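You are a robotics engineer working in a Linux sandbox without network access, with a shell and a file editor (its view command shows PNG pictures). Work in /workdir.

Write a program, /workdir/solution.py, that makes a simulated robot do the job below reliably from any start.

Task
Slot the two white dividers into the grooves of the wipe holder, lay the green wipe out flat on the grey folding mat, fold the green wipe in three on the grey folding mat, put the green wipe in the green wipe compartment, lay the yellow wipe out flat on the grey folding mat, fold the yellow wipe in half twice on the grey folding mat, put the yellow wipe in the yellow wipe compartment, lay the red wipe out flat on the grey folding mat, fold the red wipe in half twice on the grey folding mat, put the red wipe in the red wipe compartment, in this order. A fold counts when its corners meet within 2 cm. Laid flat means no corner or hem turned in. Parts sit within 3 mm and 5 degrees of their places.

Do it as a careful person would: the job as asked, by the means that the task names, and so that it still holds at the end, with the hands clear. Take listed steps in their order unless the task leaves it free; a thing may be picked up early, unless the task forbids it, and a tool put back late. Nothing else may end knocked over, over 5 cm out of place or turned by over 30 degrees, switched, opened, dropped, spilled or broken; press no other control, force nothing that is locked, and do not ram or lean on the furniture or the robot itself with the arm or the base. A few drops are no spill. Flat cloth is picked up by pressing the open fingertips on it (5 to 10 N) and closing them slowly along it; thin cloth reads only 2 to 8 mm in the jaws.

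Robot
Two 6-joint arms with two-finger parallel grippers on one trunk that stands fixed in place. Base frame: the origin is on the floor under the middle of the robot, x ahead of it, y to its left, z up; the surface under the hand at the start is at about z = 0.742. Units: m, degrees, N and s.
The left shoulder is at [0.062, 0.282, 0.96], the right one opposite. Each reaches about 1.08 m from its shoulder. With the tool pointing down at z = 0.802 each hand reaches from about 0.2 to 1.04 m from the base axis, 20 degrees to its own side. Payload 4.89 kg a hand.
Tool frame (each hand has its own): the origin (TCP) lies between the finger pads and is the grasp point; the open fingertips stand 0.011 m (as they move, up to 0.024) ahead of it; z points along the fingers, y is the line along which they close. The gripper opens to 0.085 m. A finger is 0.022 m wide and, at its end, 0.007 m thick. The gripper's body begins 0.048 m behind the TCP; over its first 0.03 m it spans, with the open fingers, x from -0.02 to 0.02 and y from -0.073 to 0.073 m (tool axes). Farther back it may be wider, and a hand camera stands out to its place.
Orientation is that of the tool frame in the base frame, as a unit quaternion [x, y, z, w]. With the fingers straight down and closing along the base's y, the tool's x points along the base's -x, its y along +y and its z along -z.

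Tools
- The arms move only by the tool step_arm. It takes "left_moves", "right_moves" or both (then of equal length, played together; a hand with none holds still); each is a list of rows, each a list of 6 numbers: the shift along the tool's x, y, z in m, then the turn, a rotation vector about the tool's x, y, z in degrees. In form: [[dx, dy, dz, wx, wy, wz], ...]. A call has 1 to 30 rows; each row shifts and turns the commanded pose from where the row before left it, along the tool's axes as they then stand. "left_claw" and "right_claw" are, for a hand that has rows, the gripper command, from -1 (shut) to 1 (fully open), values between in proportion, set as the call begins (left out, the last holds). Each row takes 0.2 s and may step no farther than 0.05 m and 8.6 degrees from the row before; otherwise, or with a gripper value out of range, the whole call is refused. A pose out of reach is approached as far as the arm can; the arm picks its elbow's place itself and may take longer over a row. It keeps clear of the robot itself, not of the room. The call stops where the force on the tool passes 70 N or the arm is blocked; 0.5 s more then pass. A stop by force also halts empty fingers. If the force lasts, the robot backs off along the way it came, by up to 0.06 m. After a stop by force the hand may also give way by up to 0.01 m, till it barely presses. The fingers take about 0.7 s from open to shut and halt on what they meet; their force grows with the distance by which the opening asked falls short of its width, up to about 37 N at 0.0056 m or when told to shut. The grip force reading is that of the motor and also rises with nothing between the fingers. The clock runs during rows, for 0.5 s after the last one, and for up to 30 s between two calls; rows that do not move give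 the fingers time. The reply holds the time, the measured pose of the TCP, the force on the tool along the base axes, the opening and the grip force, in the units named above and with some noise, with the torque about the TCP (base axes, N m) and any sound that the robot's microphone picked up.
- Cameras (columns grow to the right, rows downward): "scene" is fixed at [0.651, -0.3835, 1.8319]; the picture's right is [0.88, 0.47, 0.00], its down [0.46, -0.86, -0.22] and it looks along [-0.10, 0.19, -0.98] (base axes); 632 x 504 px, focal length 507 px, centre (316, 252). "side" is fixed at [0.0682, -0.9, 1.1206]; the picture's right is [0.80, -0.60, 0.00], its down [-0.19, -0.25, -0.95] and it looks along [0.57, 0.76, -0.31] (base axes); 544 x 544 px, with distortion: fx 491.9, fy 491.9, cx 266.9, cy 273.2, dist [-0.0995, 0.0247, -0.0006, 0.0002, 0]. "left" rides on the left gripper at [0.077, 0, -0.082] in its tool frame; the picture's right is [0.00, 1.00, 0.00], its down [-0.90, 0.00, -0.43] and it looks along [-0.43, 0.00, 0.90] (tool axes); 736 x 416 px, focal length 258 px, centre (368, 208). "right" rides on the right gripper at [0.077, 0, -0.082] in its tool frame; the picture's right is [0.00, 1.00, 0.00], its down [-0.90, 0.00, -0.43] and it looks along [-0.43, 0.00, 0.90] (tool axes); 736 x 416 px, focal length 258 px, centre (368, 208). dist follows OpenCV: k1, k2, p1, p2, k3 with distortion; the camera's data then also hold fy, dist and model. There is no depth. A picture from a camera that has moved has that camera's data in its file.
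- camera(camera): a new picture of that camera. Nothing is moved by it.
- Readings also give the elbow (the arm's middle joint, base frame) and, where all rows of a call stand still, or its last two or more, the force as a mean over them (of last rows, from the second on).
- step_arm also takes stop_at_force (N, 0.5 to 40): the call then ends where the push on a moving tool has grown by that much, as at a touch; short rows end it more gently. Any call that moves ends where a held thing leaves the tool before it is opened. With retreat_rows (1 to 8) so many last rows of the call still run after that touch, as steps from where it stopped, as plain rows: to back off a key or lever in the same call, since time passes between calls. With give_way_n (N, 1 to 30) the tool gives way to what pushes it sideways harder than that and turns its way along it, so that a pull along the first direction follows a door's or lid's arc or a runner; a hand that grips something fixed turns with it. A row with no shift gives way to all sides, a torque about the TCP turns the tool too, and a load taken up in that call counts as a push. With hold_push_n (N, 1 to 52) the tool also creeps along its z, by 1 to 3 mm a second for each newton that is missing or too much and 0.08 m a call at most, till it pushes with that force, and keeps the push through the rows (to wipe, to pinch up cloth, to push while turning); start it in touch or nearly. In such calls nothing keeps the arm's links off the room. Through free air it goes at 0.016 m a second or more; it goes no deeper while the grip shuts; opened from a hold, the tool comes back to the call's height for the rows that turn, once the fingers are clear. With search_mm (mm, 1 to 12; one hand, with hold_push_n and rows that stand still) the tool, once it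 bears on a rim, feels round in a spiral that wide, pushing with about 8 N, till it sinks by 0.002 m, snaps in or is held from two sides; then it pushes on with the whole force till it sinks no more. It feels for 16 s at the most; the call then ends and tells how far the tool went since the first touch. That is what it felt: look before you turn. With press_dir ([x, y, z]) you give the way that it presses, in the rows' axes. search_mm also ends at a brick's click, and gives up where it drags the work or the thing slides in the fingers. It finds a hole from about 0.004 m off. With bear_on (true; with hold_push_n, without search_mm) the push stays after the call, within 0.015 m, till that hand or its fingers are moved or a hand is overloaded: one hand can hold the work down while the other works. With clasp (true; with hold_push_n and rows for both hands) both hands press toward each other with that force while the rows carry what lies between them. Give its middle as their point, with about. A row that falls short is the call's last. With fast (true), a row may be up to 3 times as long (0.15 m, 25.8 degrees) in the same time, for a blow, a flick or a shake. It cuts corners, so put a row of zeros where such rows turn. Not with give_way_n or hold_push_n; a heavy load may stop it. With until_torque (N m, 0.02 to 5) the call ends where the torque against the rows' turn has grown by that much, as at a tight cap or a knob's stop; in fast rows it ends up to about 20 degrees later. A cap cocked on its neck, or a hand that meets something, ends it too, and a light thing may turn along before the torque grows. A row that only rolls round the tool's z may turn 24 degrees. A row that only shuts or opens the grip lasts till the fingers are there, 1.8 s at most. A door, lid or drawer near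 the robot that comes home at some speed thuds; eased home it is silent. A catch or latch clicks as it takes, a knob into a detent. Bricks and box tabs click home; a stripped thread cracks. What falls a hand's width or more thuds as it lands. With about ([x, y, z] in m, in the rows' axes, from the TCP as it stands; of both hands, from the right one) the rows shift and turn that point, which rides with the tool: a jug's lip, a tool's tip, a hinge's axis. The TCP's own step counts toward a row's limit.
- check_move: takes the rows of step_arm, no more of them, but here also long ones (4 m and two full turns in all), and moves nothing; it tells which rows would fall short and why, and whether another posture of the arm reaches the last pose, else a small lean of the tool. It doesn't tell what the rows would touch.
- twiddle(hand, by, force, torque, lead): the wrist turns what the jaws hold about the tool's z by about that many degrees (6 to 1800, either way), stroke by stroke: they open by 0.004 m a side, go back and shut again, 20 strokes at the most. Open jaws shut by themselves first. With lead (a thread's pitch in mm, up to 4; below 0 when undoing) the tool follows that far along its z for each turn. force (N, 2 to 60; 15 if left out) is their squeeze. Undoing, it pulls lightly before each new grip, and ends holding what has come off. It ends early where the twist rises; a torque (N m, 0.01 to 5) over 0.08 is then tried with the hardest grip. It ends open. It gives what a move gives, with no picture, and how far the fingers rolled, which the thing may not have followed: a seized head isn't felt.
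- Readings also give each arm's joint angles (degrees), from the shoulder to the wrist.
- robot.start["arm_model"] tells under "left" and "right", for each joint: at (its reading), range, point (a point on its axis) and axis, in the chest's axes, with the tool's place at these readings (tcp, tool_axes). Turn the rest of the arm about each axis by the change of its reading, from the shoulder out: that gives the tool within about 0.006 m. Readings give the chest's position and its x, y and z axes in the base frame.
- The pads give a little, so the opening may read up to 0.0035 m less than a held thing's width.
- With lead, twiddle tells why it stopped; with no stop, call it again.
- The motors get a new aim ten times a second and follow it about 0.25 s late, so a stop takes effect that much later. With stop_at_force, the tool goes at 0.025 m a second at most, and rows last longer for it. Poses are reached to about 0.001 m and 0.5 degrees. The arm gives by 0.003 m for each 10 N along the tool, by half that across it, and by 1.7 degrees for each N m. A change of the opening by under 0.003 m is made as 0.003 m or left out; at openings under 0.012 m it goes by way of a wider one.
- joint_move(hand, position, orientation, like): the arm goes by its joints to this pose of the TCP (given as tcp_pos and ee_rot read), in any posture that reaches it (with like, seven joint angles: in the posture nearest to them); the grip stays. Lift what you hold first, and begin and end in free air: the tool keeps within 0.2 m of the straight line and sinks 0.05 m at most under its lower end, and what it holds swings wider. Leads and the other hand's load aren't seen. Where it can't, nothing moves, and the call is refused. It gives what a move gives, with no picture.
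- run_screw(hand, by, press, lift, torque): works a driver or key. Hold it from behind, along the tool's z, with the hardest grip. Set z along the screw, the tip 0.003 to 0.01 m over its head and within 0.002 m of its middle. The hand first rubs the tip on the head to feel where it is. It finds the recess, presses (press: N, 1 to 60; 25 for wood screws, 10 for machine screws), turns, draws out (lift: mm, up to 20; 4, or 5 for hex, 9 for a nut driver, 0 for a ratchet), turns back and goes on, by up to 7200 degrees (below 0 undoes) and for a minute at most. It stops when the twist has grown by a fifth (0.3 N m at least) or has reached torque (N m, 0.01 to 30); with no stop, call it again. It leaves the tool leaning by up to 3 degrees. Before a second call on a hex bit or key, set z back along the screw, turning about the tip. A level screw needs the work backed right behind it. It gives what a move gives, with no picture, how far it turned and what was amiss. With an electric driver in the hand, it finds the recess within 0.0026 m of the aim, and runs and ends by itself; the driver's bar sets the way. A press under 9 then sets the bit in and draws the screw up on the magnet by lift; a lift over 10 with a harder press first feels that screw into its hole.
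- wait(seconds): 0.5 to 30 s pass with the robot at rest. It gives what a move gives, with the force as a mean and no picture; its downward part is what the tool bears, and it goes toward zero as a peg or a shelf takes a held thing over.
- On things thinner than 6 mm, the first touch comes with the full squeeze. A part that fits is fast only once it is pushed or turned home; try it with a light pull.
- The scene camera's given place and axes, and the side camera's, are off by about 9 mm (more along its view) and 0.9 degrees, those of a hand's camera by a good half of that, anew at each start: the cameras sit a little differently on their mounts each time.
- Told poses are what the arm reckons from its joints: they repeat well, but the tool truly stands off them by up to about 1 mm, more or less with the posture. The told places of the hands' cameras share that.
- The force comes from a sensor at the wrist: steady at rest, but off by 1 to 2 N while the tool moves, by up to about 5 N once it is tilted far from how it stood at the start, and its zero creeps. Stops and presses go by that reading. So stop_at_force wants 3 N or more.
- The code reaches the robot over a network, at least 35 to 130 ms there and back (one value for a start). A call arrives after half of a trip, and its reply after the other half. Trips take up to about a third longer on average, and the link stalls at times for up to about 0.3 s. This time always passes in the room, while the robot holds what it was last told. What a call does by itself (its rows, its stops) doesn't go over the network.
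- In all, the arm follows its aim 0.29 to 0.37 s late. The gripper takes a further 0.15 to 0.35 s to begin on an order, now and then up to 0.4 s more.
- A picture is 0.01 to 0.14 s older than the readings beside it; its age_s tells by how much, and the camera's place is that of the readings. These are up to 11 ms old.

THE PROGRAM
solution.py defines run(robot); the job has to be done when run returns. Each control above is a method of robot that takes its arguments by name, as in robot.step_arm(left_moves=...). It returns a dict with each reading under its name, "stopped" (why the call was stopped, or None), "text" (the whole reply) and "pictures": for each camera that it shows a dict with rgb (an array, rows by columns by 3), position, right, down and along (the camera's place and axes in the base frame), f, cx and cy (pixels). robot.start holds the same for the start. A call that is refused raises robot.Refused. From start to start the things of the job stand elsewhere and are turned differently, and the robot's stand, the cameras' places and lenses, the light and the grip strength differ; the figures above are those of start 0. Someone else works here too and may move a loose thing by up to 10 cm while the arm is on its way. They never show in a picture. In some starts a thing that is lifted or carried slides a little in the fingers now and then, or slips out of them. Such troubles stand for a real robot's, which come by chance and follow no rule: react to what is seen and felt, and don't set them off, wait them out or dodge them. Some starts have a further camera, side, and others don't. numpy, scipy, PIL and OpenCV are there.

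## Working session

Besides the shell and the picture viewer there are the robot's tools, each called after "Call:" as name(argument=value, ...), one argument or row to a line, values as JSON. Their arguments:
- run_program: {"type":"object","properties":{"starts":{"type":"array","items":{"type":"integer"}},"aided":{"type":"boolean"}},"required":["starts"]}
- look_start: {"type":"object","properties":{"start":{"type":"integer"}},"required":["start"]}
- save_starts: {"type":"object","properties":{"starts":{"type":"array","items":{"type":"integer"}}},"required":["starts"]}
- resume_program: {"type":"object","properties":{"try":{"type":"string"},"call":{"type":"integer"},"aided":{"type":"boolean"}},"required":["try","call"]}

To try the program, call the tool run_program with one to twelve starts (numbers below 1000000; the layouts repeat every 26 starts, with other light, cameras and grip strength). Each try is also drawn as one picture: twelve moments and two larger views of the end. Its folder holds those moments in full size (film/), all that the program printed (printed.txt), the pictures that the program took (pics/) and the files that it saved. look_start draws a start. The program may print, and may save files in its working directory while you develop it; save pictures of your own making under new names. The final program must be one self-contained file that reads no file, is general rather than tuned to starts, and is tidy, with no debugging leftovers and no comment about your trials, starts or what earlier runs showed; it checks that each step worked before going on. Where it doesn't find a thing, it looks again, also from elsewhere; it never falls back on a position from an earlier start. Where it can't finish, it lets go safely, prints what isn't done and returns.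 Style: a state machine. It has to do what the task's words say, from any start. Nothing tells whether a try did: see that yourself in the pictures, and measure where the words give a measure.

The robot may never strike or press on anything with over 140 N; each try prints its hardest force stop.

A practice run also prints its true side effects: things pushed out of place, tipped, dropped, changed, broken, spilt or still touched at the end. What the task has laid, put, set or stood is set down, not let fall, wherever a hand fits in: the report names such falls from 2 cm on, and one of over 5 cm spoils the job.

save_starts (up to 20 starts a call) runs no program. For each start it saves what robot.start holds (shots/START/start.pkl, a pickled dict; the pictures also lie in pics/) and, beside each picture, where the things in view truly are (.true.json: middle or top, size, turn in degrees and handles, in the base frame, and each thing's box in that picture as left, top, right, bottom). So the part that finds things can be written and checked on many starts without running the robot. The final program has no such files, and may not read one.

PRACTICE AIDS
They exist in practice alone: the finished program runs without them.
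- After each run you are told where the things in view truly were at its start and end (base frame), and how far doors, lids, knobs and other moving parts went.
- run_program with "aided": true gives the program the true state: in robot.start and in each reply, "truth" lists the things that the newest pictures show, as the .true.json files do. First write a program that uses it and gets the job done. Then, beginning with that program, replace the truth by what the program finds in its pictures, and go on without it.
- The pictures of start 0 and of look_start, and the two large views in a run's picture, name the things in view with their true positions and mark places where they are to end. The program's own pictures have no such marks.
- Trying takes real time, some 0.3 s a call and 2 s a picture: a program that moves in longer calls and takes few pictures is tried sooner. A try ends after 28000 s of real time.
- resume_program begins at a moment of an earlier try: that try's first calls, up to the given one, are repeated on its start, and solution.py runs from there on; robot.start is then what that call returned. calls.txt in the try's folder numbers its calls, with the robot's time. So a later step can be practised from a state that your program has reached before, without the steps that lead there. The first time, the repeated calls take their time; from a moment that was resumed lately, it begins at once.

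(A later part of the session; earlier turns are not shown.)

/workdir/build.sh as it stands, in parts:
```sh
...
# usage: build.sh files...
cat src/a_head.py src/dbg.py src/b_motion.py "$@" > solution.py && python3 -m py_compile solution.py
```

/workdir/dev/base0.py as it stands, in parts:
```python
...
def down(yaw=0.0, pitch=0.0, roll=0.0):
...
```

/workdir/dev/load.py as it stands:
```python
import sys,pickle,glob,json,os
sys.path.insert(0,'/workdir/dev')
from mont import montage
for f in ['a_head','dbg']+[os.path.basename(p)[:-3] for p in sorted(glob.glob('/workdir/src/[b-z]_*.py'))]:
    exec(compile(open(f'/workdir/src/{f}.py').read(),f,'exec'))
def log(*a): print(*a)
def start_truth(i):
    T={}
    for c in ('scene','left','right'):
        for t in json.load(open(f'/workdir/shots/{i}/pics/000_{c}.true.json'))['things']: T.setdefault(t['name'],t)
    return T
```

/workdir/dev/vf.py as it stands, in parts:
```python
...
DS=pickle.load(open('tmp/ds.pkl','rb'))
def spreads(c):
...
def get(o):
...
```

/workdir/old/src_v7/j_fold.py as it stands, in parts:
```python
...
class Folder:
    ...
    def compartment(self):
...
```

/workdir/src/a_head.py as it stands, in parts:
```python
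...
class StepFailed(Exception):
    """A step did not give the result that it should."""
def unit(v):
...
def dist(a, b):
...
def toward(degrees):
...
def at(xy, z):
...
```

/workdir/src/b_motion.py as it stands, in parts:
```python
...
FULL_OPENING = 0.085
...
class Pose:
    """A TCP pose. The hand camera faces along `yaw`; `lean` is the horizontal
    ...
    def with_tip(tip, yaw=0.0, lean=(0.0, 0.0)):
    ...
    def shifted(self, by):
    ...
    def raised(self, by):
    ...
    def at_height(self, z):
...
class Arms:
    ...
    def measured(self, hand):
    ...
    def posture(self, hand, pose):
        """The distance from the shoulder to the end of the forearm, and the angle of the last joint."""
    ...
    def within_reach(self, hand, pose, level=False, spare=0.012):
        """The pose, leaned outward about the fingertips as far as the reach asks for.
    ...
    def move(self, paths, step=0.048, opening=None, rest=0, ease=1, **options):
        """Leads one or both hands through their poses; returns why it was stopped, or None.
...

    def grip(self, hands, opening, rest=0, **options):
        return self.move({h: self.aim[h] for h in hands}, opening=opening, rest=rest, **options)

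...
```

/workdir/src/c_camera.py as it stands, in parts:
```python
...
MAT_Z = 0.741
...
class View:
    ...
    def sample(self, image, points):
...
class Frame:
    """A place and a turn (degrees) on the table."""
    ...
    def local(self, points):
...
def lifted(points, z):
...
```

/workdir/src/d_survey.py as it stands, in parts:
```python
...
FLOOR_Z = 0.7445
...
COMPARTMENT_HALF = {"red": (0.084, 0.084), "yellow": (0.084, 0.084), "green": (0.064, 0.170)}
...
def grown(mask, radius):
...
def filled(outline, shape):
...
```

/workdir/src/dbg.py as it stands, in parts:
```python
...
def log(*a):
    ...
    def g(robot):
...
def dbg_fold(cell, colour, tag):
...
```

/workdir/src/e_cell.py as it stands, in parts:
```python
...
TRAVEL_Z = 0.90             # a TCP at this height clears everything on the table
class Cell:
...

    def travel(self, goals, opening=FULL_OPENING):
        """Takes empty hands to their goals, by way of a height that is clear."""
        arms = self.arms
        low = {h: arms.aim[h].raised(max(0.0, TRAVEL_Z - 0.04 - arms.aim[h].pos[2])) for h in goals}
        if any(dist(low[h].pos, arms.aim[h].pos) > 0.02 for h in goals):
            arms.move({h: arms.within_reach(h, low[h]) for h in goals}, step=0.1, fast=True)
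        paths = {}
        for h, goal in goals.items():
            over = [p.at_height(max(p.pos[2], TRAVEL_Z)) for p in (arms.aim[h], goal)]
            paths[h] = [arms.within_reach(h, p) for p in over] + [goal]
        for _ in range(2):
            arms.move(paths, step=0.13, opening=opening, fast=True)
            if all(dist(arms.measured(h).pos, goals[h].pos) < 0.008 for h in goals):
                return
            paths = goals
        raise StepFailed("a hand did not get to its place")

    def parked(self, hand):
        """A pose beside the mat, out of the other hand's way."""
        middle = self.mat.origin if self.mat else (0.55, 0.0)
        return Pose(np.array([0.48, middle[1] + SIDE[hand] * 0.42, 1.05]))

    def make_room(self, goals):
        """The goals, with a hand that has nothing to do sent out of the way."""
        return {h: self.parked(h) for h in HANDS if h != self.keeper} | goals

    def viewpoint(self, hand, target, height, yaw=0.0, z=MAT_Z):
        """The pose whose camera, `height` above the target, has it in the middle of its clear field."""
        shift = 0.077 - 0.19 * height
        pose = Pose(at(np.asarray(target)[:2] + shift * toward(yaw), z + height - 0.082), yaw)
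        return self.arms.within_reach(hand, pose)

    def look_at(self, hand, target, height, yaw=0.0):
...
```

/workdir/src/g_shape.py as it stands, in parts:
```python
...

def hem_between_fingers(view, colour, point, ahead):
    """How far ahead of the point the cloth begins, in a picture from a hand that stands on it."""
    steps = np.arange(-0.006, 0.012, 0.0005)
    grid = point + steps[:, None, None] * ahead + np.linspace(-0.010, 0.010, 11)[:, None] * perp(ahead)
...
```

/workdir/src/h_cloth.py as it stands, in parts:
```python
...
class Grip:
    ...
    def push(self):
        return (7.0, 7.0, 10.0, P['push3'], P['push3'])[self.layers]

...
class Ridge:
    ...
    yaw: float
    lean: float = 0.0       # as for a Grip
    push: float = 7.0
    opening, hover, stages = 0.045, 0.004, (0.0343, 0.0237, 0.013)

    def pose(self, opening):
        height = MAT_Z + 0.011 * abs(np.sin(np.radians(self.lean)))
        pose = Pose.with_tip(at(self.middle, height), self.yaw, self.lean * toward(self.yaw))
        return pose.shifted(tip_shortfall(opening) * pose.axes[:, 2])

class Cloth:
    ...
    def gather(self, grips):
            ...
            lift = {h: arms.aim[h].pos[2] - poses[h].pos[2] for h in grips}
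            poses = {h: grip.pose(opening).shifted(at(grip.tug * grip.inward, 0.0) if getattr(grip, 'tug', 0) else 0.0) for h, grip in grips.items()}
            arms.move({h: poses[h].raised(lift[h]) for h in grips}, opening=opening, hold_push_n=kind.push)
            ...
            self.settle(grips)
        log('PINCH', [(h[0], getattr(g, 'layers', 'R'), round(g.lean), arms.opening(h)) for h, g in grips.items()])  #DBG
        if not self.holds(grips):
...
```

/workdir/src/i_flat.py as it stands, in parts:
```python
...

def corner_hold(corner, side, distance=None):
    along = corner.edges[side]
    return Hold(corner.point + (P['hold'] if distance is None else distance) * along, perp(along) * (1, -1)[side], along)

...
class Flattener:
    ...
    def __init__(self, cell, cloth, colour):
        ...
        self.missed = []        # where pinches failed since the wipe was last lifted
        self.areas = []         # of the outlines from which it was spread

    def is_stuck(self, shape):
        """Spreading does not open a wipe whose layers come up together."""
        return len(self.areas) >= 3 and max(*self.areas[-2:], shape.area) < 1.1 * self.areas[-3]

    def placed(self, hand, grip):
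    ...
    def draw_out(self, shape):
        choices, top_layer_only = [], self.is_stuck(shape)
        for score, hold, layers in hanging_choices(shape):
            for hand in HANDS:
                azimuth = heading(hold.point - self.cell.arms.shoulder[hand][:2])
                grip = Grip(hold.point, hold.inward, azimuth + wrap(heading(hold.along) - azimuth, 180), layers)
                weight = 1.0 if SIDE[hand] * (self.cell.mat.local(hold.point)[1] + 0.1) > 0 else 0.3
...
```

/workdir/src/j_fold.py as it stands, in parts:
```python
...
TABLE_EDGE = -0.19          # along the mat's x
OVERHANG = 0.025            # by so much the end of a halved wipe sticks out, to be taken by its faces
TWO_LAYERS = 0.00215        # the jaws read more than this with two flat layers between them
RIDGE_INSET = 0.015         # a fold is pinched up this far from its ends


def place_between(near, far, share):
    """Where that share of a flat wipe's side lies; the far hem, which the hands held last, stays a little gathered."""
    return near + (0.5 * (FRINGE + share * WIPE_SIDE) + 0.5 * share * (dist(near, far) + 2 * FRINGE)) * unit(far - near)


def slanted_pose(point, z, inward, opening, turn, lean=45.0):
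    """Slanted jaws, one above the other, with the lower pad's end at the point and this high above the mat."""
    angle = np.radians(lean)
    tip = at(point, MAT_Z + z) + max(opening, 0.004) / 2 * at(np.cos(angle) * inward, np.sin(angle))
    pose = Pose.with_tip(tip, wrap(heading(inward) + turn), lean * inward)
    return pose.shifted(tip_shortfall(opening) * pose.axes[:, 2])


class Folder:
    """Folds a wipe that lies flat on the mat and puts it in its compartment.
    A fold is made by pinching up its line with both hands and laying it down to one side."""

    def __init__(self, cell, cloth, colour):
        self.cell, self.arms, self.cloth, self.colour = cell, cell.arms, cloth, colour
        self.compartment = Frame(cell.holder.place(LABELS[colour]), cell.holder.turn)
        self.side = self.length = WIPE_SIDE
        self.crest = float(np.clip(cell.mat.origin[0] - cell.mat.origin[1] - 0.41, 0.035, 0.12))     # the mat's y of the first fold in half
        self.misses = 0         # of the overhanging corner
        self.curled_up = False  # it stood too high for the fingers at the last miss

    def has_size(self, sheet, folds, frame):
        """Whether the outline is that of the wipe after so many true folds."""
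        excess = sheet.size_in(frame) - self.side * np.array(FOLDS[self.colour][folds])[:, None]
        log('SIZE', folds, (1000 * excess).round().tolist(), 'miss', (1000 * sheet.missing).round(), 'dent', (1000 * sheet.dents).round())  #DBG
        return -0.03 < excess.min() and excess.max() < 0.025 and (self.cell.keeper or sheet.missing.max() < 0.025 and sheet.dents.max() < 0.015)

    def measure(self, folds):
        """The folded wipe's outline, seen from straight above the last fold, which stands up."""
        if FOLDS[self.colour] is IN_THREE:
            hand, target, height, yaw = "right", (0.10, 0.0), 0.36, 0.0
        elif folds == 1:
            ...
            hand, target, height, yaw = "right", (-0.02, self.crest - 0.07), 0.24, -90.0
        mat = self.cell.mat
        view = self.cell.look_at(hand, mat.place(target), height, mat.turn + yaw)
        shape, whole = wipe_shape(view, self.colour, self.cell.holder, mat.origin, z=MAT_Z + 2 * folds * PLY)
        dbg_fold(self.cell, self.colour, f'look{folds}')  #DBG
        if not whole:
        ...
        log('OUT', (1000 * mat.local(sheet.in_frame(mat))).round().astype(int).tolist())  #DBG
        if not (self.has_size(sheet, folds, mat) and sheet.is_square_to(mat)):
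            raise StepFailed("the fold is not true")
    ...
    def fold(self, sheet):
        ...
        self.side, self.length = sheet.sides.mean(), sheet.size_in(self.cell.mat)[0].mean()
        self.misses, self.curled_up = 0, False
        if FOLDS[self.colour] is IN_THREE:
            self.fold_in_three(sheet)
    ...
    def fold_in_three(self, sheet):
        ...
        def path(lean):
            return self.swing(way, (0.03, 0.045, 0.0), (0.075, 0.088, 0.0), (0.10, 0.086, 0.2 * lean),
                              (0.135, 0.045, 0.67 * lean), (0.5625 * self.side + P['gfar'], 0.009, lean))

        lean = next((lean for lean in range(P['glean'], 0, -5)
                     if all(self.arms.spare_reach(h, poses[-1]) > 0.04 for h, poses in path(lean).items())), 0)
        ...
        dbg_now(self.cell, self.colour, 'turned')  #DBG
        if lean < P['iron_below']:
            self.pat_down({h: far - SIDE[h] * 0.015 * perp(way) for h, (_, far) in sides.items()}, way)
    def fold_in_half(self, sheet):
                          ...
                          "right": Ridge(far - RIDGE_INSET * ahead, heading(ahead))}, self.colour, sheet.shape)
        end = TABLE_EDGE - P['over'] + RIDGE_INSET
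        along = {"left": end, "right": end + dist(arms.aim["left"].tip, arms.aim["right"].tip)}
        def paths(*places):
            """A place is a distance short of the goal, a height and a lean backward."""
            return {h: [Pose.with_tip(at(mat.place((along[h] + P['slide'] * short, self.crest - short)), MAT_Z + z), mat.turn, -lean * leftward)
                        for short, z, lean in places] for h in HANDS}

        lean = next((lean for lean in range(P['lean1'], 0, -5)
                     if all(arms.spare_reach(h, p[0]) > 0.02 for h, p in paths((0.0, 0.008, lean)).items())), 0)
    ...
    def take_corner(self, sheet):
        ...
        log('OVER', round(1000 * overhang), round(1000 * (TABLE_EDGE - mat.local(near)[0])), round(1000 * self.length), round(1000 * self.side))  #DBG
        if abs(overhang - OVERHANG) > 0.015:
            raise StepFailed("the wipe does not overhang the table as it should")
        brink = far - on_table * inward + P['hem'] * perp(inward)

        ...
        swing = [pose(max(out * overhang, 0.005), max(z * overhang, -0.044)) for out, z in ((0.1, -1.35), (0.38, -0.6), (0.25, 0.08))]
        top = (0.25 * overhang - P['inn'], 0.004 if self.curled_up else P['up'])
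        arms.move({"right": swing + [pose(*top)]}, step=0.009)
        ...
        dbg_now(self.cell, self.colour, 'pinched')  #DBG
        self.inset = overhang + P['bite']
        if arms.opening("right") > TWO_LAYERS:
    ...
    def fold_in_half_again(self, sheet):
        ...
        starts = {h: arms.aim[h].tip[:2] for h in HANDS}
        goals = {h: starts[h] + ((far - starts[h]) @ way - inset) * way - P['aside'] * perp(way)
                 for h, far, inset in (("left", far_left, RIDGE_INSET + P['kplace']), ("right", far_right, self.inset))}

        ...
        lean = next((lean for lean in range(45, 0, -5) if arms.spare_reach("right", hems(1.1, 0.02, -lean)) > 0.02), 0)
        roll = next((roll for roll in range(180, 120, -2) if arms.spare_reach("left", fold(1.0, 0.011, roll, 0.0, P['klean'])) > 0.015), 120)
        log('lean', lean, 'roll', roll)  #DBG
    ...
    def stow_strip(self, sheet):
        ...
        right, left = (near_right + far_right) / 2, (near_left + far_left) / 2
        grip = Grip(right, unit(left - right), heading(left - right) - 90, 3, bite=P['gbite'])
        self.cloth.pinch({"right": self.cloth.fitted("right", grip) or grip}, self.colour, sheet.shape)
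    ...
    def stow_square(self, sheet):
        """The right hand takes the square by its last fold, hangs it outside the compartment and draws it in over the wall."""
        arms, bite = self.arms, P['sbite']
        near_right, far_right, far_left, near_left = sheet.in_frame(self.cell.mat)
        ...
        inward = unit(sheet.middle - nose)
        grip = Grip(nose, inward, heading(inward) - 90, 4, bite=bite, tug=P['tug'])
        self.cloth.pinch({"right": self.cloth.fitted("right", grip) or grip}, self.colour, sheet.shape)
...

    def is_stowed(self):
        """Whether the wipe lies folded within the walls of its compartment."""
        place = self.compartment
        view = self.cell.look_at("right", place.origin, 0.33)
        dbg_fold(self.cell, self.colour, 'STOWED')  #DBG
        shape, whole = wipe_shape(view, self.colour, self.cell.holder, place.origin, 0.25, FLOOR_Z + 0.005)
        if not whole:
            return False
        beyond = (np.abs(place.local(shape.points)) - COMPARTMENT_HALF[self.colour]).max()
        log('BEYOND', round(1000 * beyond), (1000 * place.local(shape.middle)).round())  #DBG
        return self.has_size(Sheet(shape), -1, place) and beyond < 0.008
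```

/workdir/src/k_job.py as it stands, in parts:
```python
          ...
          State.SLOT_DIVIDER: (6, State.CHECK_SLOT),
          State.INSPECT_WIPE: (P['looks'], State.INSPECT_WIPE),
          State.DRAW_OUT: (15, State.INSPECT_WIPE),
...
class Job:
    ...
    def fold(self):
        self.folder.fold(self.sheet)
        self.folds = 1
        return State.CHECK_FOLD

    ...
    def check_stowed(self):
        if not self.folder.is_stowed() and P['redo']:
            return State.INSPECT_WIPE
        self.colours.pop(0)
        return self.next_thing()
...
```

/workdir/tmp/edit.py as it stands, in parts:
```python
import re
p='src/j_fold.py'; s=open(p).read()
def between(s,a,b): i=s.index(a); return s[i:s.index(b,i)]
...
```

```bash
cd /workdir; cp -r src old/src_v13; python3 - <<'E'
import re
def sub(f,a,b,n=1):
    s=open(f).read(); assert s.count(a)>=1,(f,a); 
    if n==1: assert s.count(a)==1,(f,a,s.count(a))
    open(f,'w').write(s.replace(a,b))
# ---- g_shape: unused helper out
s=open('src/g_shape.py').read(); s=s[:s.index('\n\ndef hem_between_fingers')]; open('src/g_shape.py','w').write(s.rstrip('\n')+'\n\n')
# ---- h_cloth
f='src/h_cloth.py'
sub(f,"return (7.0, 7.0, 10.0, P['push3'], P['push3'])[self.layers]","return (7.0, 7.0, 10.0, 15.0, 15.0)[self.layers]\n\n    @property\n    def drift(self):\n        return at(self.tug * self.inward, 0.0)")
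sub(f,"    push: float = 7.0\n    opening, hover, stages = 0.045, 0.004, (0.0343, 0.0237, 0.013)","    opening, hover, push, drift, stages = 0.045, 0.004, 7.0, (0.0, 0.0, 0.0), (0.0343, 0.0237, 0.013)")
sub(f,".shifted(at(grip.tug * grip.inward, 0.0) if getattr(grip, 'tug', 0) else 0.0)",".shifted(grip.drift)")
sub(f,"    lean: float = 0.0       # as for a Grip\n","")
sub(f,"""        height = MAT_Z + 0.011 * abs(np.sin(np.radians(self.lean)))
        pose = Pose.with_tip(at(self.middle, height), self.yaw, self.lean * toward(self.yaw))
""","""        pose = Pose.with_tip(at(self.middle, MAT_Z), self.yaw)
""")
sub(f,"round(g.lean), arms.opening(h))","round(getattr(g, 'lean', 0)), arms.opening(h))")
# ---- i_flat
f='src/i_flat.py'
sub(f,"def corner_hold(corner, side, distance=None):","def corner_hold(corner, side, distance=0.018):")
sub(f,"(P['hold'] if distance is None else distance) * along","distance * along")
sub(f,"""        self.areas = []         # of the outlines from which it was spread
""","""        self.areas = []         # of the outlines from which it was spread
        self.top_corner = None  # of a folded wipe: the way from its middle to where the top layer has a free corner
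""")
sub(f,"""        return len(self.areas) >= 3 and max(*self.areas[-2:], shape.area) < 1.1 * self.areas[-3]
""","""        no_gain = len(self.areas) >= 3 and max(*self.areas[-2:], shape.area) < 1.1 * self.areas[-3]
        return no_gain or self.top_corner is not None
""")
sub(f,"""        for score, hold, layers in hanging_choices(shape):
""","""        for score, hold, layers in hanging_choices(shape):
            if self.top_corner is not None:
                score *= np.exp(40 * (hold.point - shape.middle) @ self.top_corner) * (0.1 if layers else 1.0)
""")
sub(f,"""        self.areas = []
        self.cloth.draw_out""","""        self.areas, self.top_corner = [], None
        self.cloth.draw_out""")
# ---- j_fold
f='src/j_fold.py'
sub(f,"""RIDGE_INSET = 0.015         # a fold is pinched up this far from its ends
""",'''RIDGE_INSET = 0.015         # a fold is pinched up this far from its ends


@dataclass(frozen=True)
class Tolerance:
    """By how much a folded wipe may be too small, too large, blunt at a corner, and short in its top layer."""
    small: float
    large: float
    blunt: float
    setback: float


ON_MAT, STOWED = Tolerance(0.014, 0.015, 0.009, 0.016), Tolerance(0.020, 0.013, 0.012, 0.018)


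def top_layer_setback(view, z, shape, corners, k):
    """How far from the corner k of the outline the top layer ends, which shows as a sharp line of shade."""
    cell, size, margin = 0.0005, 120, 10
    sides = np.array([unit(corners[(k + way) % 4] - corners[k]) for way in (1, -1)])
    grid = corners[k] + cell * np.dstack(np.meshgrid(range(size), range(size))) @ sides
    shade = np.log(view.sample(view.rgb, lifted(grid, z)).sum(axis=-1) + 10)
    outline = (shape.points - corners[k]) @ np.linalg.inv(sides) / cell + margin
    inside = 1.0 - grown(~filled(outline, (size + 2 * margin,) * 2), 7)[margin:-margin, margin:-margin]
    fine, coarse = (ndimage.gaussian_filter(shade * inside, sigma) / (ndimage.gaussian_filter(inside, sigma) + 1e-6)
                    for sigma in (1.2, 5.0))
    lines, (run, start) = (fine - coarse) * inside, np.meshgrid(np.arange(64), np.arange(90))
    slanted = [np.array([start + slope * run, run + 8]) for slope in np.arange(-1.2, 0.31, 0.05)]
    setbacks = []
    for images in ((lines, inside), (lines.T, inside.T)):
        total, count = (np.array([ndimage.map_coordinates(image, line, order=1).sum(axis=1) for line in slanted]) for image in images)
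        strength = (np.abs(total) / np.sqrt(64 * np.maximum(count, 32))).max(axis=0)
        peaks = (strength > max(0.035, 0.5 * strength.max())) & (strength == ndimage.maximum_filter1d(strength, 9))
        setbacks.append(cell * np.flatnonzero(peaks).max(initial=0))
    return float(np.hypot(*setbacks))
''')
s=open(f).read()
a=s.index("    def has_size(self"); b=s.index("    def measure(self")
s=s[:a]+'''    def is_true(self, sheet, view, z, folds, frame, tolerance):
        """Whether the wipe looks as it should after so many folds. The frame has its own corners at the far right."""
        corners = sheet.in_frame(frame)
        excess = sheet.size_in(frame) - self.side * np.array(FOLDS[self.colour][folds])[:, None]
        blunt = max(-sheet.shape.depth(corner) for corner in (corners[1:3] if self.cell.keeper else corners))
        setback = max(top_layer_setback(view, z, sheet.shape, corners, k) for k in (range(4) if self.in_three else [1]))
        log('SIZE', folds, (1000 * excess).round().tolist(), 'blunt %.0f setback %.0f' % (1000 * blunt, 1000 * setback), 'dent', (1000 * sheet.dents).round())  #DBG
        worst = max(-excess.min() / tolerance.small, excess.max() / tolerance.large, sheet.dents.max() / tolerance.blunt,
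                    blunt / tolerance.blunt, setback / tolerance.setback)
        return worst < np.interp(self.attempts, (3, 8), (1.0, 1.25))

'''+s[b:]
open(f,'w').write(s)
sub(f,"        self.side = self.length = WIPE_SIDE\n","        self.in_three = FOLDS[colour] is IN_THREE\n        self.side = self.length = WIPE_SIDE\n")
sub(f,"        self.misses = 0         # of the overhanging corner\n","        self.attempts = 0\n        self.misses = 0         # of the overhanging corner\n")
sub(f,"        if FOLDS[self.colour] is IN_THREE:","        if self.in_three:",n=0)
sub(f,"""        mat = self.cell.mat
        view = self.cell.look_at(hand, mat.place(target), height, mat.turn + yaw)
        shape, whole = wipe_shape(view, self.colour, self.cell.holder, mat.origin, z=MAT_Z + 2 * folds * PLY)
""","""        mat, z = self.cell.mat, MAT_Z + 2 * folds * PLY
        view = self.cell.look_at("right", mat.place(target), height, mat.turn + yaw)
        shape, whole = wipe_shape(view, self.colour, self.cell.holder, mat.origin, z=z)
""")
sub(f,'hand, target, height, yaw = "right", ','target, height, yaw = ',n=0)
sub(f,"if not (self.has_size(sheet, folds, mat) and sheet.is_square_to(mat)):","if not (sheet.is_square_to(mat) and self.is_true(sheet, view, z, folds, mat, ON_MAT)):")
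sub(f,"        self.misses, self.curled_up = 0, False\n","        self.attempts, self.misses, self.curled_up = self.attempts + 1, 0, False\n")
for a,b in (("P['gfar']","0.005"),("P['glean']","45"),("P['iron_below']","35"),("P['over']","OVERHANG"),("P['slide']","0.3"),("P['lean1']","45"),("P['hem']","0.018"),("P['inn']","0.005"),("P['up']","0.014"),("overhang + P['bite']","overhang - 0.005"),("P['aside']","0.003"),("P['kplace']","0.003"),("P['klean']","55.0"),("P['gbite']","0.037"),("P['sbite']","0.045"),("P['tug']","0.006")):
    sub(f,a,b,n=0)
sub(f,"if abs(overhang - OVERHANG) > 0.015:","if not 0.01 < overhang < 0.04:")
sub(f,"        self.curled_up = False  # it stood too high for the fingers at the last miss\n","        self.curled_up = False  # it stood too high for the fingers at the last miss\n        self.inset = 0.0        # how far from that corner the right hand holds the hems\n")
s=open(f).read(); a=s.index("    def is_stowed")
s=s[:a]+'''    def is_stowed(self):
        """Whether the wipe lies folded within the walls of its compartment."""
        place, z = Frame(self.compartment.origin, self.compartment.turn + 180), FLOOR_Z + 0.005
        view = self.cell.look_at("right", place.origin, 0.33 if self.in_three else 0.28)
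        dbg_fold(self.cell, self.colour, 'STOWED')  #DBG
        shape, whole = wipe_shape(view, self.colour, self.cell.holder, place.origin, 0.25, z)
        if not whole:
            return False
        beyond = (np.abs(place.local(shape.points)) - COMPARTMENT_HALF[self.colour]).max()
        log('BEYOND', round(1000 * beyond), (1000 * place.local(shape.middle)).round())  #DBG
        return self.is_true(Sheet(shape), view, z, -1, place, STOWED) and beyond < 0.006

    def top_corner(self, stowed):
        """The way from the folded wipe's middle to a free corner of its top layer."""
        return toward(self.cell.mat.turn + (135 if stowed or self.in_three else -45))

'''
open(f,'w').write(s)
f='src/k_job.py'
sub(f,"(P['looks'], ","(70, ")
sub(f,"""        self.folds = 1
""","""        self.folds, self.flattener.top_corner = 1, self.folder.top_corner(stowed=False)
""")
sub(f,"""        if not self.folder.is_stowed() and P['redo']:
            return State.INSPECT_WIPE
""","""        if not self.folder.is_stowed():
            print(f"the {self.colours[0]} wipe does not lie well in its compartment")
            self.flattener.top_corner = self.folder.top_corner(stowed=True)
            return State.INSPECT_WIPE
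""")
E
grep -n "P\[" src/[b-k]_*.py | grep -v "#DBG"; cat src/d_survey.py | sed -n 1,75p; cat src/f_dividers.py
```

```text
# ---------------------------------------------------------------- the holder and the mat

# The holder's frame has its origin where the line of the grooves crosses the middle wall.
FLOOR_Z = 0.7445
RIM_Z = 0.780
LABELS = {"red": (-0.091, -0.086), "yellow": (-0.091, 0.086), "green": (0.071, 0.0)}
LABEL_HALF = (0.030, 0.055)
COMPARTMENT_HALF = {"red": (0.084, 0.084), "yellow": (0.084, 0.084), "green": (0.064, 0.170)}
HOLDER_MIDDLE = (-0.020, 0.0)
HOLDER_HALF = (0.159, 0.174)
MAT_HALF = (0.170, 0.185)
MAT_TINT = (0.975, 0.995, 1.03)
HUES = {"red": (-25.0, 17.0), "yellow": (38.0, 70.0), "green": (80.0, 175.0), "wood": (19.0, 38.0)}
CAMERA_DOUBT = {"scene": [0.007] * 3 + [0.012] * 3 + [0.01], "hand": [0.003] * 3 + [0.006] * 3 + [0.008]}


def hue_and_saturation(rgb):
    hsv = cv2.cvtColor(np.asarray(rgb, np.float32), cv2.COLOR_RGB2HSV)
    return wrap(hsv[..., 0]), hsv[..., 1]


def colour_mask(rgb, colour, least_saturation=0.24):
    hue, saturation = hue_and_saturation(rgb)
    low, high = HUES[colour]
    return (hue > low) & (hue < high) & (saturation > least_saturation) & (rgb.max(axis=-1) > 12)


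def disc(radius):
    return cv2.getStructuringElement(cv2.MORPH_ELLIPSE, (2 * int(radius) + 1,) * 2)


def opened(mask, radius):
    return cv2.morphologyEx(mask.astype(np.uint8), cv2.MORPH_OPEN, disc(radius)) > 0


def closed(mask, radius):
    return cv2.morphologyEx(mask.astype(np.uint8), cv2.MORPH_CLOSE, disc(radius)) > 0


def grown(mask, radius):
    return cv2.dilate(mask.astype(np.uint8), disc(radius)) > 0


def outlines(mask):
    found, _ = cv2.findContours(mask.astype(np.uint8), cv2.RETR_EXTERNAL, cv2.CHAIN_APPROX_NONE)
    return sorted((c[:, 0].astype(np.float32) for c in found), key=cv2.contourArea, reverse=True)


def filled(outline, shape):
    return cv2.fillPoly(np.zeros(shape, np.uint8), [np.round(outline).astype(np.int32)], 1) > 0


def whole_table(view, z=MAT_Z, cell=0.002):
    return TopView(view, (0.7, 0.0), 0.8, z, cell)


def find_holder(view):
    """The holder, from at least two of its coloured labels on their white sheets; or None."""
    top = whole_table(view, FLOOR_Z)
    _, saturation = hue_and_saturation(top.rgb)
    pale = (saturation < 0.25) & (top.rgb.min(axis=2) > 1.15 * np.median(top.rgb.mean(axis=2)[top.seen]))
    seen = {}
    for colour in LABELS:
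        for outline in outlines(closed(opened(colour_mask(top.rgb, colour, 0.3), 1), 2))[:8]:
            middle, size, _ = cv2.minAreaRect(outline)
            label = filled(outline, pale.shape)
            fits = np.allclose(sorted(size), 2 * np.array(LABEL_HALF) / top.cell, rtol=0.2)
            if fits and pale[grown(label, 4) & ~grown(label, 2)].mean() > 0.5:
                seen[colour] = top.to_table(middle)
    if len(seen) < 2:
        return None
    model, found = np.array([LABELS[c] for c in seen]), np.array(list(seen.values()))
    a, b = model - model.mean(axis=0), found - found.mean(axis=0)
    turn = np.degrees(np.arctan2(cross(a.T, b.T).sum(), (a * b).sum()))

# ---------------------------------------------------------------- dividers

DIVIDER_LENGTH, DIVIDER_THICKNESS, DIVIDER_HEIGHT = 0.164, 0.004, 0.056
RACKED_TOP = 0.808
SEATED_TOP = 0.800
GRIP_DEPTH = 0.028          # fingertips below the divider's top edge
SLOTS = (0.086, -0.086)     # their middles along the line of the grooves
AIMS = ((0.0, 0.0), (0.0, 0.0), (0.002, 0.0), (-0.002, 0.0), (0.0, 0.0015), (0.0, -0.0015))     # off a slot, attempt by attempt


def whiteness(rgb):
    """High on white, low on wood, on black and on coloured things."""
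    return 2 * rgb.min(axis=-1) - rgb.max(axis=-1)


def find_dividers(view, holder):
    """Frames (x along the length) of the top edges of the dividers that stand outside the holder."""
    top = whole_table(view, RACKED_TOP, 0.0015)
    ground = view.on_plane(view.project(top.grid), MAT_Z)
    wood = colour_mask(top.rgb, "wood", 0.3) & top.seen
    if not wood.any():
        return []
    on_table = filled(cv2.convexHull(np.argwhere(opened(wood, 3))[:, ::-1])[:, 0], wood.shape)
    tray = Frame(holder.place(HOLDER_MIDDLE), holder.turn)
    rim = view.on_plane(view.project(top.grid), RIM_Z)
    hidden = [np.all(np.abs(tray.local(p)) < np.add(HOLDER_HALF, 0.003), axis=-1) for p in (ground, rim)]
    level = 0.62 * np.median(top.rgb.max(axis=2)[wood])
    white = (whiteness(top.rgb) > level) & top.seen & on_table & ~hidden[0] & ~hidden[1]
    frames = []
    for outline in outlines(closed(white, 1)):
        corners = top.to_table(cv2.boxPoints(cv2.minAreaRect(outline)))
        along, across = sorted((corners[1] - corners[0], corners[2] - corners[1]), key=np.linalg.norm, reverse=True)
        if 0.85 < np.linalg.norm(along) / DIVIDER_LENGTH < 1.25 and np.linalg.norm(across) < 0.04:
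            middle = corners.mean(axis=0)
            away = unit(across) * np.sign(across @ (middle - view.position[:2]))
            middle = middle + away * max(0.0, np.linalg.norm(across) - DIVIDER_THICKNESS) / 2
            frames.append(Frame(middle, wrap(heading(along) - 90, 180) + 90))
    return frames


def trace_sides(view, frame, z):
    """The line of a divider's top edge, exactly, from a picture taken straight above it; or None."""
    image = whiteness(view.rgb)
    along = np.linspace(-0.065, 0.065, 27)
    for reach in (0.008, 0.003):
        sides = []
        for sign in (-1, 1):
            points = frame.place(np.c_[along, np.full_like(along, sign * DIVIDER_THICKNESS / 2)])
            inward = np.tile(frame.direction((0.0, -sign)), (len(along), 1))
            pixels, found = find_edges(view, image, points, inward, z, reach, 25)
            sides.append((frame.local(view.on_plane(pixels, z)), found))
        found = sides[0][1] & sides[1][1]
        if found.sum() < 12:
            return None
        slope, offset = np.polyfit(*((sides[0][0] + sides[1][0])[found] / 2).T, 1)
        frame = Frame(frame.place((0.0, offset)), frame.turn + np.degrees(slope))
    return frame


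def trace_divider(view, frame, z):
    """The same, with the frame's origin midway between the divider's ends."""
    frame = trace_sides(view, frame, z)
    if frame is None:
        return None
    ends = np.array([(-1.0, 0.0), (1.0, 0.0)])
    pixels, found = find_edges(view, whiteness(view.rgb), frame.place(ends * DIVIDER_LENGTH / 2), frame.direction(-ends), z, 0.014, 25)
    ends = view.on_plane(pixels, z)[:, :2]
    log('trace_divider', frame, found, dist(*ends))  #DBG
    if not found.all() or abs(dist(*ends) - DIVIDER_LENGTH) > 0.01:
        return None
    return Frame(ends.mean(axis=0), frame.turn)


class Dividers:
    """Takes dividers from their rack and slots them into the holder, with the right hand."""
    HAND = "right"
    OPENING = 0.026

    def __init__(self, cell):
        self.cell, self.arms = cell, cell.arms
        self.taken_from = None

    def slot(self, index):
        return Frame(self.cell.holder.place((0.0, SLOTS[index])), self.cell.holder.turn + 90)

    def look_down_on(self, frame, z):
        """A picture from straight above the length of a divider."""
        pose = Pose(at(frame.place((0.008, 0.0)), z + 0.135), frame.turn)
        self.cell.travel({self.HAND: self.arms.within_reach(self.HAND, pose, level=True)})
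        return self.cell.look(self.HAND)

    def locate(self):
        """The nearest divider that still stands in the rack."""
        cell, holder = self.cell, self.cell.holder
        for camera, target in (("right", (0.2, 0.0)), ("scene", None), ("right", (0.1, 0.25)), ("right", (0.0, -0.1))):
            pose = cell.parked("right") if target is None else cell.viewpoint("right", holder.place(target), 0.33, 90.0)
            cell.travel({"right": pose, "left": cell.parked("left")})
            frames = find_dividers(cell.look(camera), holder)
            log('dividers', frames)  #DBG
            for frame in sorted(frames, key=lambda f: dist(f.origin, holder.origin)):
                exact = trace_divider(self.look_down_on(frame, RACKED_TOP), frame, RACKED_TOP)
                if exact:
                    return exact
        raise StepFailed("no standing divider was found")

    def holding(self):
        return 0.001 < self.arms.opening(self.HAND) < 0.008

    def carry(self, path, **options):
        stopped = self.arms.move({self.HAND: path}, **options)
        log('DIV', self.arms.opening(self.HAND), [(t['centre'], t['yaw'], t['tilt']) for t in self.arms.reading.get('truth') or [] if t['name'] == 'white divider'])  #DBG
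        if not self.holding():
            raise StepFailed("the divider slipped from the fingers")
        return stopped

    def pick(self, frame):
        hand, arms = self.HAND, self.arms
        grasp = Pose.with_tip(at(frame.origin, RACKED_TOP - GRIP_DEPTH), frame.turn)
        self.cell.travel({hand: grasp.raised(0.045)}, opening=self.OPENING)
        if arms.move({hand: grasp}, stop_at_force=8):
            raise StepFailed("the fingers met something above the divider")
        arms.grip([hand], 0.0)
        self.taken_from = grasp
        self.carry(grasp.raised(0.052), step=0.015)

    def insert(self, index, attempt):
        """Lowers the divider into its grooves, and lets go only once both its ends are in them."""
        hand, arms, slot = self.HAND, self.arms, self.slot(index)
        seated = Pose.with_tip(at(slot.place(AIMS[attempt % len(AIMS)]), SEATED_TOP - GRIP_DEPTH), slot.turn)
        self.carry([seated.shifted(at(slot.direction((0.0, -0.03)), 0.062)), seated.raised(0.052)], step=0.03, ease=2)
        self.carry(seated.raised(-0.004), stop_at_force=8)
        if arms.aim[hand].pos[2] > seated.pos[2] + 0.011:
            raise StepFailed("the divider does not enter its grooves")
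        arms.grip([hand], None, rest=3, hold_push_n=15)
        arms.grip([hand], self.OPENING)
        arms.move({hand: seated.raised(0.06)})

    def is_seated(self, index):
        """Looks whether a divider stands in the slot, then presses both its ends home and feels their height."""
        hand, arms, slot = self.HAND, self.arms, self.slot(index)
        found = trace_sides(self.look_down_on(slot, SEATED_TOP), slot, SEATED_TOP)
        log('seated', found and slot.local(found.origin), TRUTH.get('white divider'))  #DBG
        if not found or abs(slot.local(found.origin)[1]) > 0.003 or abs(wrap(found.turn - slot.turn)) > 2.5:
            return False
        heights = []
        for along in (-0.055, 0.055):
            top = Pose.with_tip(at(slot.place((along, FINGER / 2)), SEATED_TOP), slot.turn)
            arms.move({hand: top.raised(0.03)}, opening=0.0)
            arms.move({hand: top.raised(-0.008)}, stop_at_force=12)
            heights.append(arms.measured(hand).tip[2])
            arms.move({hand: top.raised(0.03)})
        log('HEIGHTS', np.round(heights, 4))  #DBG
        return np.abs(np.subtract(heights, SEATED_TOP)).max() < 0.003

    def let_go(self):
        """Frees the hand after a mishap. A divider that it still holds goes back where it was taken."""
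        hand, arms = self.HAND, self.arms
        if self.holding():
            above = self.taken_from.raised(0.07)
            arms.move({hand: [arms.aim[hand].at_height(above.pos[2]), above]}, step=0.03)
            arms.move({hand: self.taken_from.raised(-0.004)}, stop_at_force=15)
        if arms.opening(hand) < self.OPENING:
            arms.grip([hand], self.OPENING)
```

```bash
cd /workdir; grep -c "did not get to its place" runs/*/log.txt | grep -v ":0"; grep -h "FAILED" runs/09*/log.txt runs/1*/log.txt | cut -c9-70 | sort | uniq -c | sort -rn | head -20; f=$(grep -l "did not get to its place" runs/*/log.txt | tail -1); echo $f; grep -B7 -m1 "did not get to its place" $f | cut -c1-330
```

```text
runs/011_start0/log.txt:1
runs/011_start2/log.txt:10
runs/011_start3/log.txt:8
runs/011_start4/log.txt:2
runs/024_start0/log.txt:2
runs/071_start121/log.txt:1
runs/071_start125/log.txt:1
runs/078_start19/log.txt:1
runs/083_start15/log.txt:1
runs/083_start16/log.txt:1
runs/088_start15/log.txt:1
runs/088_start22/log.txt:1
runs/088_start40/log.txt:1
runs/093_start49/log.txt:1
runs/111_start22/log.txt:1
     11 FAILED the pinch did not catch the wipe
      9 FAILED the wipe does not overhang the table as it should
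      6 FAILED the wipe slipped from the fingers
      4 FAILED a hand met something on its way
      2 FAILED the fold has come apart
      2 FAILED the fingers did not catch the corner
      2 FAILED a hand did not get to its place
      1 FAILED row 11 steps farther than a row can; nothing moved
runs/111_start22/log.txt
[  140] joints [10.4, 37.0, 0.0, 159.2, 212.2, 47.7, 30.7]
[  146]   t=154.0 (1.3s, real 3.5) r [0.3117, -0.0406, 0.8041] e0 F[3.5, 0.7, -1.2] o0.0164 l [0.294, 0.0752, 0.783] e1 F[2.6, 0.7, 1.9] o0.0155   
[  149]   t=154.9 (0.9s, real 3.1) r [0.3155, -0.0412, 0.806] e66 F[3.0, 0.8, -1.1] o0.0164 l [0.2941, 0.0752, 0.783] e70 F[2.6, 0.8, 1.9] o0.0155   ["left hand out of reach, approached as far as the arm can: row 1 (row 1: the arm would meet the robot's body; short by 0.005 m and 7.0 degrees)"]
[  149] STATE CHECK_FOLD ['red'] 155
[  152]   t=155.9 (1.0s, real 2.7) l [0.294, 0.0752, 0.783] e63 F[2.5, 0.8, 2.2] o0.0155 r [0.3159, -0.0413, 0.8327] e27 F[2.9, 0.1, -0.9] o0.0164 {'fast': True}  ["left hand out of reach, approached as far as the arm can: row 1 (row 1: the arm would meet the robot's body; short by 0.031 m and 21.0 degrees)"]
[  156]   t=157.5 (1.6s, real 4.3) l [0.2943, 0.0755, 0.7829] e471 F[2.6, 0.9, 2.1] o0.0853 r [0.316, -0.0409, 0.8668] e156 F[3.4, 0.5, -1.0] o0.0848 {'fast': True}  ["left hand out of reach, approached as far as the arm can: row 1 (row 1: the arm would meet the robot's body; short by 0.051 m and 22.0 degrees)"]
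[  157]   t=158.4 (0.9s, real 1.0) l [0.2943, 0.0755, 0.7829] e471 F[2.5, 0.6, 2.1] o0.0853 r [0.3347, -0.0403, 0.8703] e137 F[2.5, -0.1, -0.8] o0.0848 {'fast': True}  ["left hand out of reach, approached as far as the arm can: row 1 (row 1: the arm would meet the robot's body; short by 0.059 m and 6.0 degrees)"]
[  157] FAILED a hand did not get to its place
```

```bash
cd /workdir; python3 - <<'E'
def sub(f,a,b):
    s=open(f).read(); assert s.count(a)==1,(f,a,s.count(a)); open(f,'w').write(s.replace(a,b))
f='src/e_cell.py'
s=open(f).read(); a=s.index("    def travel("); b=s.index("    def parked(")
s=s[:a]+'''    def travel(self, goals, opening=FULL_OPENING):
        """Takes empty hands to their goals. An arm that is held up backs out, and then takes a new posture."""
        arms = self.arms
        for attempt in range(3):
            self._lead(goals, opening)
            late = [h for h in goals if dist(arms.measured(h).pos, goals[h].pos) > 0.008]
            if not late:
                return
            log('LATE', late, attempt)  #DBG
            for hand in late:
                here = arms.aim[hand]
                arms.move({hand: here.shifted((np.clip(0.5 - here.pos[0], -0.06, 0.06), 0.0, 0.06))})
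                if attempt == 1 and arms.aim[hand].pos[2] > TRAVEL_Z:
                    arms.swing(hand, self.parked(hand))
        raise StepFailed("a hand did not get to its place")

    def _lead(self, goals, opening):
        """Up to a height that is clear, across, and down."""
        arms = self.arms
        low = {h: arms.aim[h].raised(max(0.0, TRAVEL_Z - 0.04 - arms.aim[h].pos[2])) for h in goals}
        if any(dist(low[h].pos, arms.aim[h].pos) > 0.02 for h in goals):
            arms.move({h: arms.within_reach(h, low[h]) for h in goals}, step=0.1, fast=True)
        paths = {}
        for h, goal in goals.items():
            over = [p.at_height(max(p.pos[2], TRAVEL_Z)) for p in (arms.aim[h], goal)]
            paths[h] = [arms.within_reach(h, p) for p in over] + [goal]
        arms.move(paths, step=0.13, opening=opening, fast=True)
        if any(dist(arms.measured(h).pos, goals[h].pos) > 0.008 for h in goals):
            arms.move(goals, step=0.13, fast=True)

'''+s[b:]
open(f,'w').write(s)
sub('src/b_motion.py','''    def grip(self, hands''','''    def swing(self, hand, pose):
        """Takes a hand to the pose by its joints, into the posture that the arm had at the start."""
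        self.reading = self.robot.joint_move(hand=hand, position=pose.pos.tolist(), like=list(self.robot.start[hand + "_joint angles"]),
                                             orientation=Rotation.from_matrix(pose.axes).as_quat().tolist())
        self.aim[hand] = self.measured(hand)

    def grip(self, hands''')
E
grep -n "\.wait(" src/*.py; cat > dev/vi.py <<'E'
import sys
sys.path.insert(0,'/workdir/dev')
from vf import *
import types
LOG=[]
Folder.is_true.__globals__['log']=lambda *a: LOG.append(' '.join(map(str,a)))
for o in sorted(DS,key=lambda o:(o['colour']=='green',o['tag'],spreads(o['c'])[0])):
    if o['run']<int(sys.argv[1]) and o['colour']!='green' or o['run'] in (121,122): continue
    v,shape,whole,fr,z,d=get(o)
    if shape is None: continue
    F=Folder.__new__(Folder); F.colour=o['colour']; F.in_three=o['colour']=='green'; F.side=0.277; F.attempts=1
    F.cell=types.SimpleNamespace(keeper='left' if o['tag']=='look1' and not F.in_three else None)
    folds={'look1':1,'look2':2,'STOWED':-1}[o['tag']]
    ok=F.is_true(Sheet(shape),v,z,folds,fr,STOWED if folds<0 else ON_MAT)
    if o['tag']=='look1' and not F.in_three:
        c=o['c'][np.argsort(o['c'][:,0])[2:]]; sp='%2.0f'%dist(c[0,:2],c[1,:2])
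    else: sp='%2.0f/%2.0f'%spreads(o['c'])
    if not ok or F.in_three or int(sp.split('/')[0])>(12 if folds==1 else 17): print(o['tag'],o['colour'][0],sp,'%d:%d'%(o['run'],o['start']),'ok ' if ok else 'REJ',LOG[-1][5:])
E
python3 dev/ds.py 60 >/dev/null; python3 dev/vi.py 119
```

```text
src/b_motion.py:173:        self.reading = self.robot.wait(seconds=seconds)
STOWED r 14/16 120:35 REJ -1 [[4.0, -7.0], [1.0, 6.0]] blunt 5 setback 19 dent [1. 0. 3. 1.]
STOWED r 16/23 120:27 REJ -1 [[-1.0, -9.0], [-2.0, 5.0]] blunt 11 setback 23 dent [1. 2. 2. 1.]
STOWED r 18/18 120:9 ok  -1 [[-0.0, -8.0], [-3.0, 6.0]] blunt 9 setback 5 dent [1. 2. 1. 1.]
STOWED r 20/21 120:41 ok  -1 [[2.0, -0.0], [-3.0, 1.0]] blunt 6 setback 12 dent [0. 1. 1. 0.]
STOWED r 20/21 120:24 REJ -1 [[5.0, -15.0], [-0.0, 1.0]] blunt 6 setback 21 dent [1. 1. 2. 1.]
STOWED y 22/27 123:12 ok  -1 [[-8.0, -4.0], [3.0, 0.0]] blunt 2 setback 0 dent [1. 2. 1. 1.]
STOWED y 22/23 123:3 ok  -1 [[-5.0, -5.0], [3.0, 8.0]] blunt 9 setback 10 dent [1. 2. 1. 0.]
STOWED r 23/26 120:15 REJ -1 [[2.0, -10.0], [-3.0, 1.0]] blunt 4 setback 25 dent [0. 1. 3. 1.]
STOWED r 25/27 120:1 REJ -1 [[2.0, 2.0], [-4.0, 12.0]] blunt 18 setback 23 dent [1. 2. 3. 0.]
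STOWED r 34/39 120:23 REJ -1 [[7.0, -5.0], [-2.0, 1.0]] blunt 2 setback 40 dent [0. 0. 1. 1.]
STOWED y 37/38 123:2 REJ -1 [[9.0, -5.0], [8.0, 7.0]] blunt 20 setback 0 dent [1. 3. 4. 2.]
STOWED y 41/41 123:13 REJ -1 [[16.0, -2.0], [3.0, 9.0]] blunt 17 setback 16 dent [5. 1. 2. 1.]
look1 r  2 120:14 REJ 1 [[-21.0, 4.0], [7.0, 1.0]] blunt 7 setback 0 dent [1. 1. 3. 1.]
look1 y 13 123:12 ok  1 [[2.0, 5.0], [4.0, -1.0]] blunt 5 setback 0 dent [1. 1. 1. 2.]
look1 r  8 120:41 REJ 1 [[-17.0, -3.0], [5.0, -3.0]] blunt 9 setback 0 dent [1. 3. 1. 3.]
look1 y 18 123:13 ok  1 [[-7.0, 5.0], [3.0, 2.0]] blunt 6 setback 0 dent [1. 1. 1. 3.]
look1 y 19 123:3 ok  1 [[5.0, 3.0], [3.0, 4.0]] blunt 7 setback 0 dent [1. 1. 1. 2.]
look1 y 13 124:10 ok  1 [[-1.0, 6.0], [5.0, 6.0]] blunt 7 setback 8 dent [2. 2. 1. 2.]
look1 r  7 120:24 REJ 1 [[2.0, -0.0], [-1.0, -1.0]] blunt 9 setback 16 dent [1. 2. 1. 2.]
look1 r 14 124:5 ok  1 [[2.0, 3.0], [1.0, -3.0]] blunt 3 setback 2 dent [1. 1. 0. 2.]
look1 y 36 123:2 REJ 1 [[5.0, 0.0], [1.0, 10.0]] blunt 10 setback 0 dent [0. 5. 2. 1.]
look1 y 29 124:3 REJ 1 [[14.0, 8.0], [5.0, 4.0]] blunt 14 setback 0 dent [1. 1. 2. 3.]
look2 r 12/17 124:49 REJ 2 [[15.0, -5.0], [3.0, 4.0]] blunt 5 setback 12 dent [0. 1. 1. 1.]
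look2 y 20/28 123:12 ok  2 [[2.0, 1.0], [7.0, 2.0]] blunt 3 setback 0 dent [-0.  1.  1.  1.]
look2 y 21/22 123:3 ok  2 [[3.0, 2.0], [8.0, -0.0]] blunt 3 setback 0 dent [1. 1. 1. 1.]
look2 y 22/25 123:13 REJ 2 [[14.0, -1.0], [3.0, 5.0]] blunt 10 setback 0 dent [1. 1. 0. 0.]
look2 r 27/34 120:23 REJ 2 [[16.0, -6.0], [2.0, 4.0]] blunt 9 setback 25 dent [0. 2. 1. 1.]
look2 y 32/32 123:2 REJ 2 [[12.0, -2.0], [-1.0, 16.0]] blunt 9 setback 18 dent [1. 1. 2. 1.]
STOWED g 246/246 71:118 REJ -1 [[17.0, 56.0], [25.0, -18.0]] blunt 80 setback 44 dent [21. 64. 35.  9.]
STOWED g 265/265 71:123 REJ -1 [[-10.0, -25.0], [-1.0, 7.0]] blunt 10 setback 10 dent [1. 2. 2. 3.]
STOWED g 269/269 71:125 REJ -1 [[-16.0, -29.0], [-1.0, 11.0]] blunt 8 setback 20 dent [4. 1. 4. 3.]
STOWED g 269/269 71:121 REJ -1 [[-14.0, -31.0], [4.0, 3.0]] blunt 9 setback 44 dent [2. 5. 1. 6.]
STOWED g 270/270 71:113 REJ -1 [[-33.0, -6.0], [-0.0, 8.0]] blunt 7 setback 0 dent [6. 3. 3. 2.]
STOWED g 275/275 66:21 REJ -1 [[-24.0, -6.0], [-5.0, -1.0]] blunt 5 setback 6 dent [2. 2. 2. 2.]
STOWED g 278/278 66:18 REJ -1 [[11.0, 17.0], [-11.0, 3.0]] blunt 4 setback 53 dent [4. 1. 2. 2.]
STOWED g 279/279 71:116 REJ -1 [[-26.0, -20.0], [1.0, 6.0]] blunt 6 setback 0 dent [1. 2. 3. 2.]
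STOWED g 284/284 92:19 ok  -1 [[4.0, 6.0], [4.0, -6.0]] blunt 8 setback 0 dent [1. 4. 1. 0.]
STOWED g 284/285 78:10 ok  -1 [[3.0, 5.0], [-1.0, 3.0]] blunt 9 setback 12 dent [1. 2. 1. 1.]
STOWED g 284/285 66:14 REJ -1 [[-3.0, 7.0], [-1.0, -9.0]] blunt 15 setback 0 dent [2. 5. 4. 2.]
STOWED g 287/289 78:19 REJ -1 [[43.0, 28.0], [-24.0, 45.0]] blunt 56 setback 52 dent [ 3. 44. 19.  8.]
STOWED g 288/289 92:10 ok  -1 [[7.0, 3.0], [2.0, -1.0]] blunt 3 setback 18 dent [1. 1. 1. 1.]
STOWED g 293/293 66:20 ok  -1 [[10.0, -2.0], [-11.0, 2.0]] blunt 8 setback 16 dent [2. 7. 1. 2.]
look1 g 273/273 66:18 REJ 1 [[7.0, 5.0], [2.0, 6.0]] blunt 11 setback 26 dent [2. 1. 2. 7.]
look1 g 277/277 71:121 ok  1 [[11.0, 0.0], [-3.0, 6.0]] blunt 6 setback 7 dent [3. 2. 2. 6.]
look1 g 282/282 71:123 REJ 1 [[9.0, 3.0], [7.0, 3.0]] blunt 7 setback 32 dent [3. 6. 2. 1.]
look1 g 283/283 66:21 ok  1 [[5.0, 4.0], [0.0, 13.0]] blunt 6 setback 14 dent [1. 2. 1. 1.]
look1 g 283/283 71:118 REJ 1 [[10.0, 2.0], [9.0, 3.0]] blunt 8 setback 35 dent [2. 4. 2. 0.]
look1 g 283/283 71:113 REJ 1 [[6.0, 6.0], [1.0, 10.0]] blunt 8 setback 17 dent [1. 1. 1. 2.]
look1 g 284/284 66:20 ok  1 [[-8.0, 4.0], [4.0, 9.0]] blunt 7 setback 14 dent [1. 3. 1. 2.]
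look1 g 286/286 78:19 ok  1 [[5.0, -2.0], [7.0, 9.0]] blunt 4 setback 10 dent [3. 1. 2. 1.]
look1 g 286/286 71:116 REJ 1 [[8.0, 7.0], [10.0, 5.0]] blunt 6 setback 26 dent [1. 2. 6. 2.]
look1 g 287/287 71:125 REJ 1 [[8.0, 3.0], [10.0, 3.0]] blunt 8 setback 31 dent [2. 5. 2. 1.]
look1 g 287/287 92:10 REJ 1 [[7.0, 4.0], [5.0, 8.0]] blunt 4 setback 16 dent [0. 1. 1. 1.]
look1 g 287/287 66:14 REJ 1 [[14.0, -3.0], [3.0, 16.0]] blunt 11 setback 18 dent [1. 3. 2. 3.]
look1 g 287/287 71:116 REJ 1 [[2.0, 29.0], [2.0, 10.0]] blunt 17 setback 22 dent [4. 1. 2. 4.]
look1 g 288/288 78:10 REJ 1 [[7.0, 3.0], [12.0, 5.0]] blunt 9 setback 0 dent [3. 1. 1. 2.]
look1 g 288/288 92:19 ok  1 [[5.0, 7.0], [4.0, 7.0]] blunt 4 setback 0 dent [1. 1. 0. 1.]
look1 g 381/381 71:125 REJ 1 [[130.0, 161.0], [21.0, -45.0]] blunt 39 setback 38 dent [ 4. 17. 11.  2.]
```

```bash
cd /workdir; python3 dev/pick.py 092 '(look1|STOWED) g' 0.155 4 1.0 10 19; cp tmp/v.png tmp/a.png; N=2 python3 dev/pick.py 078 '(look1|STOWED) g' 0.155 4 1.0 10 19; python3 -c "
import cv2,numpy as np
cv2.imwrite('tmp/v.png',np.vstack([cv2.imread('tmp/a.png'),cv2.imread('tmp/v.png')]))"
```

```text
(no output)
```

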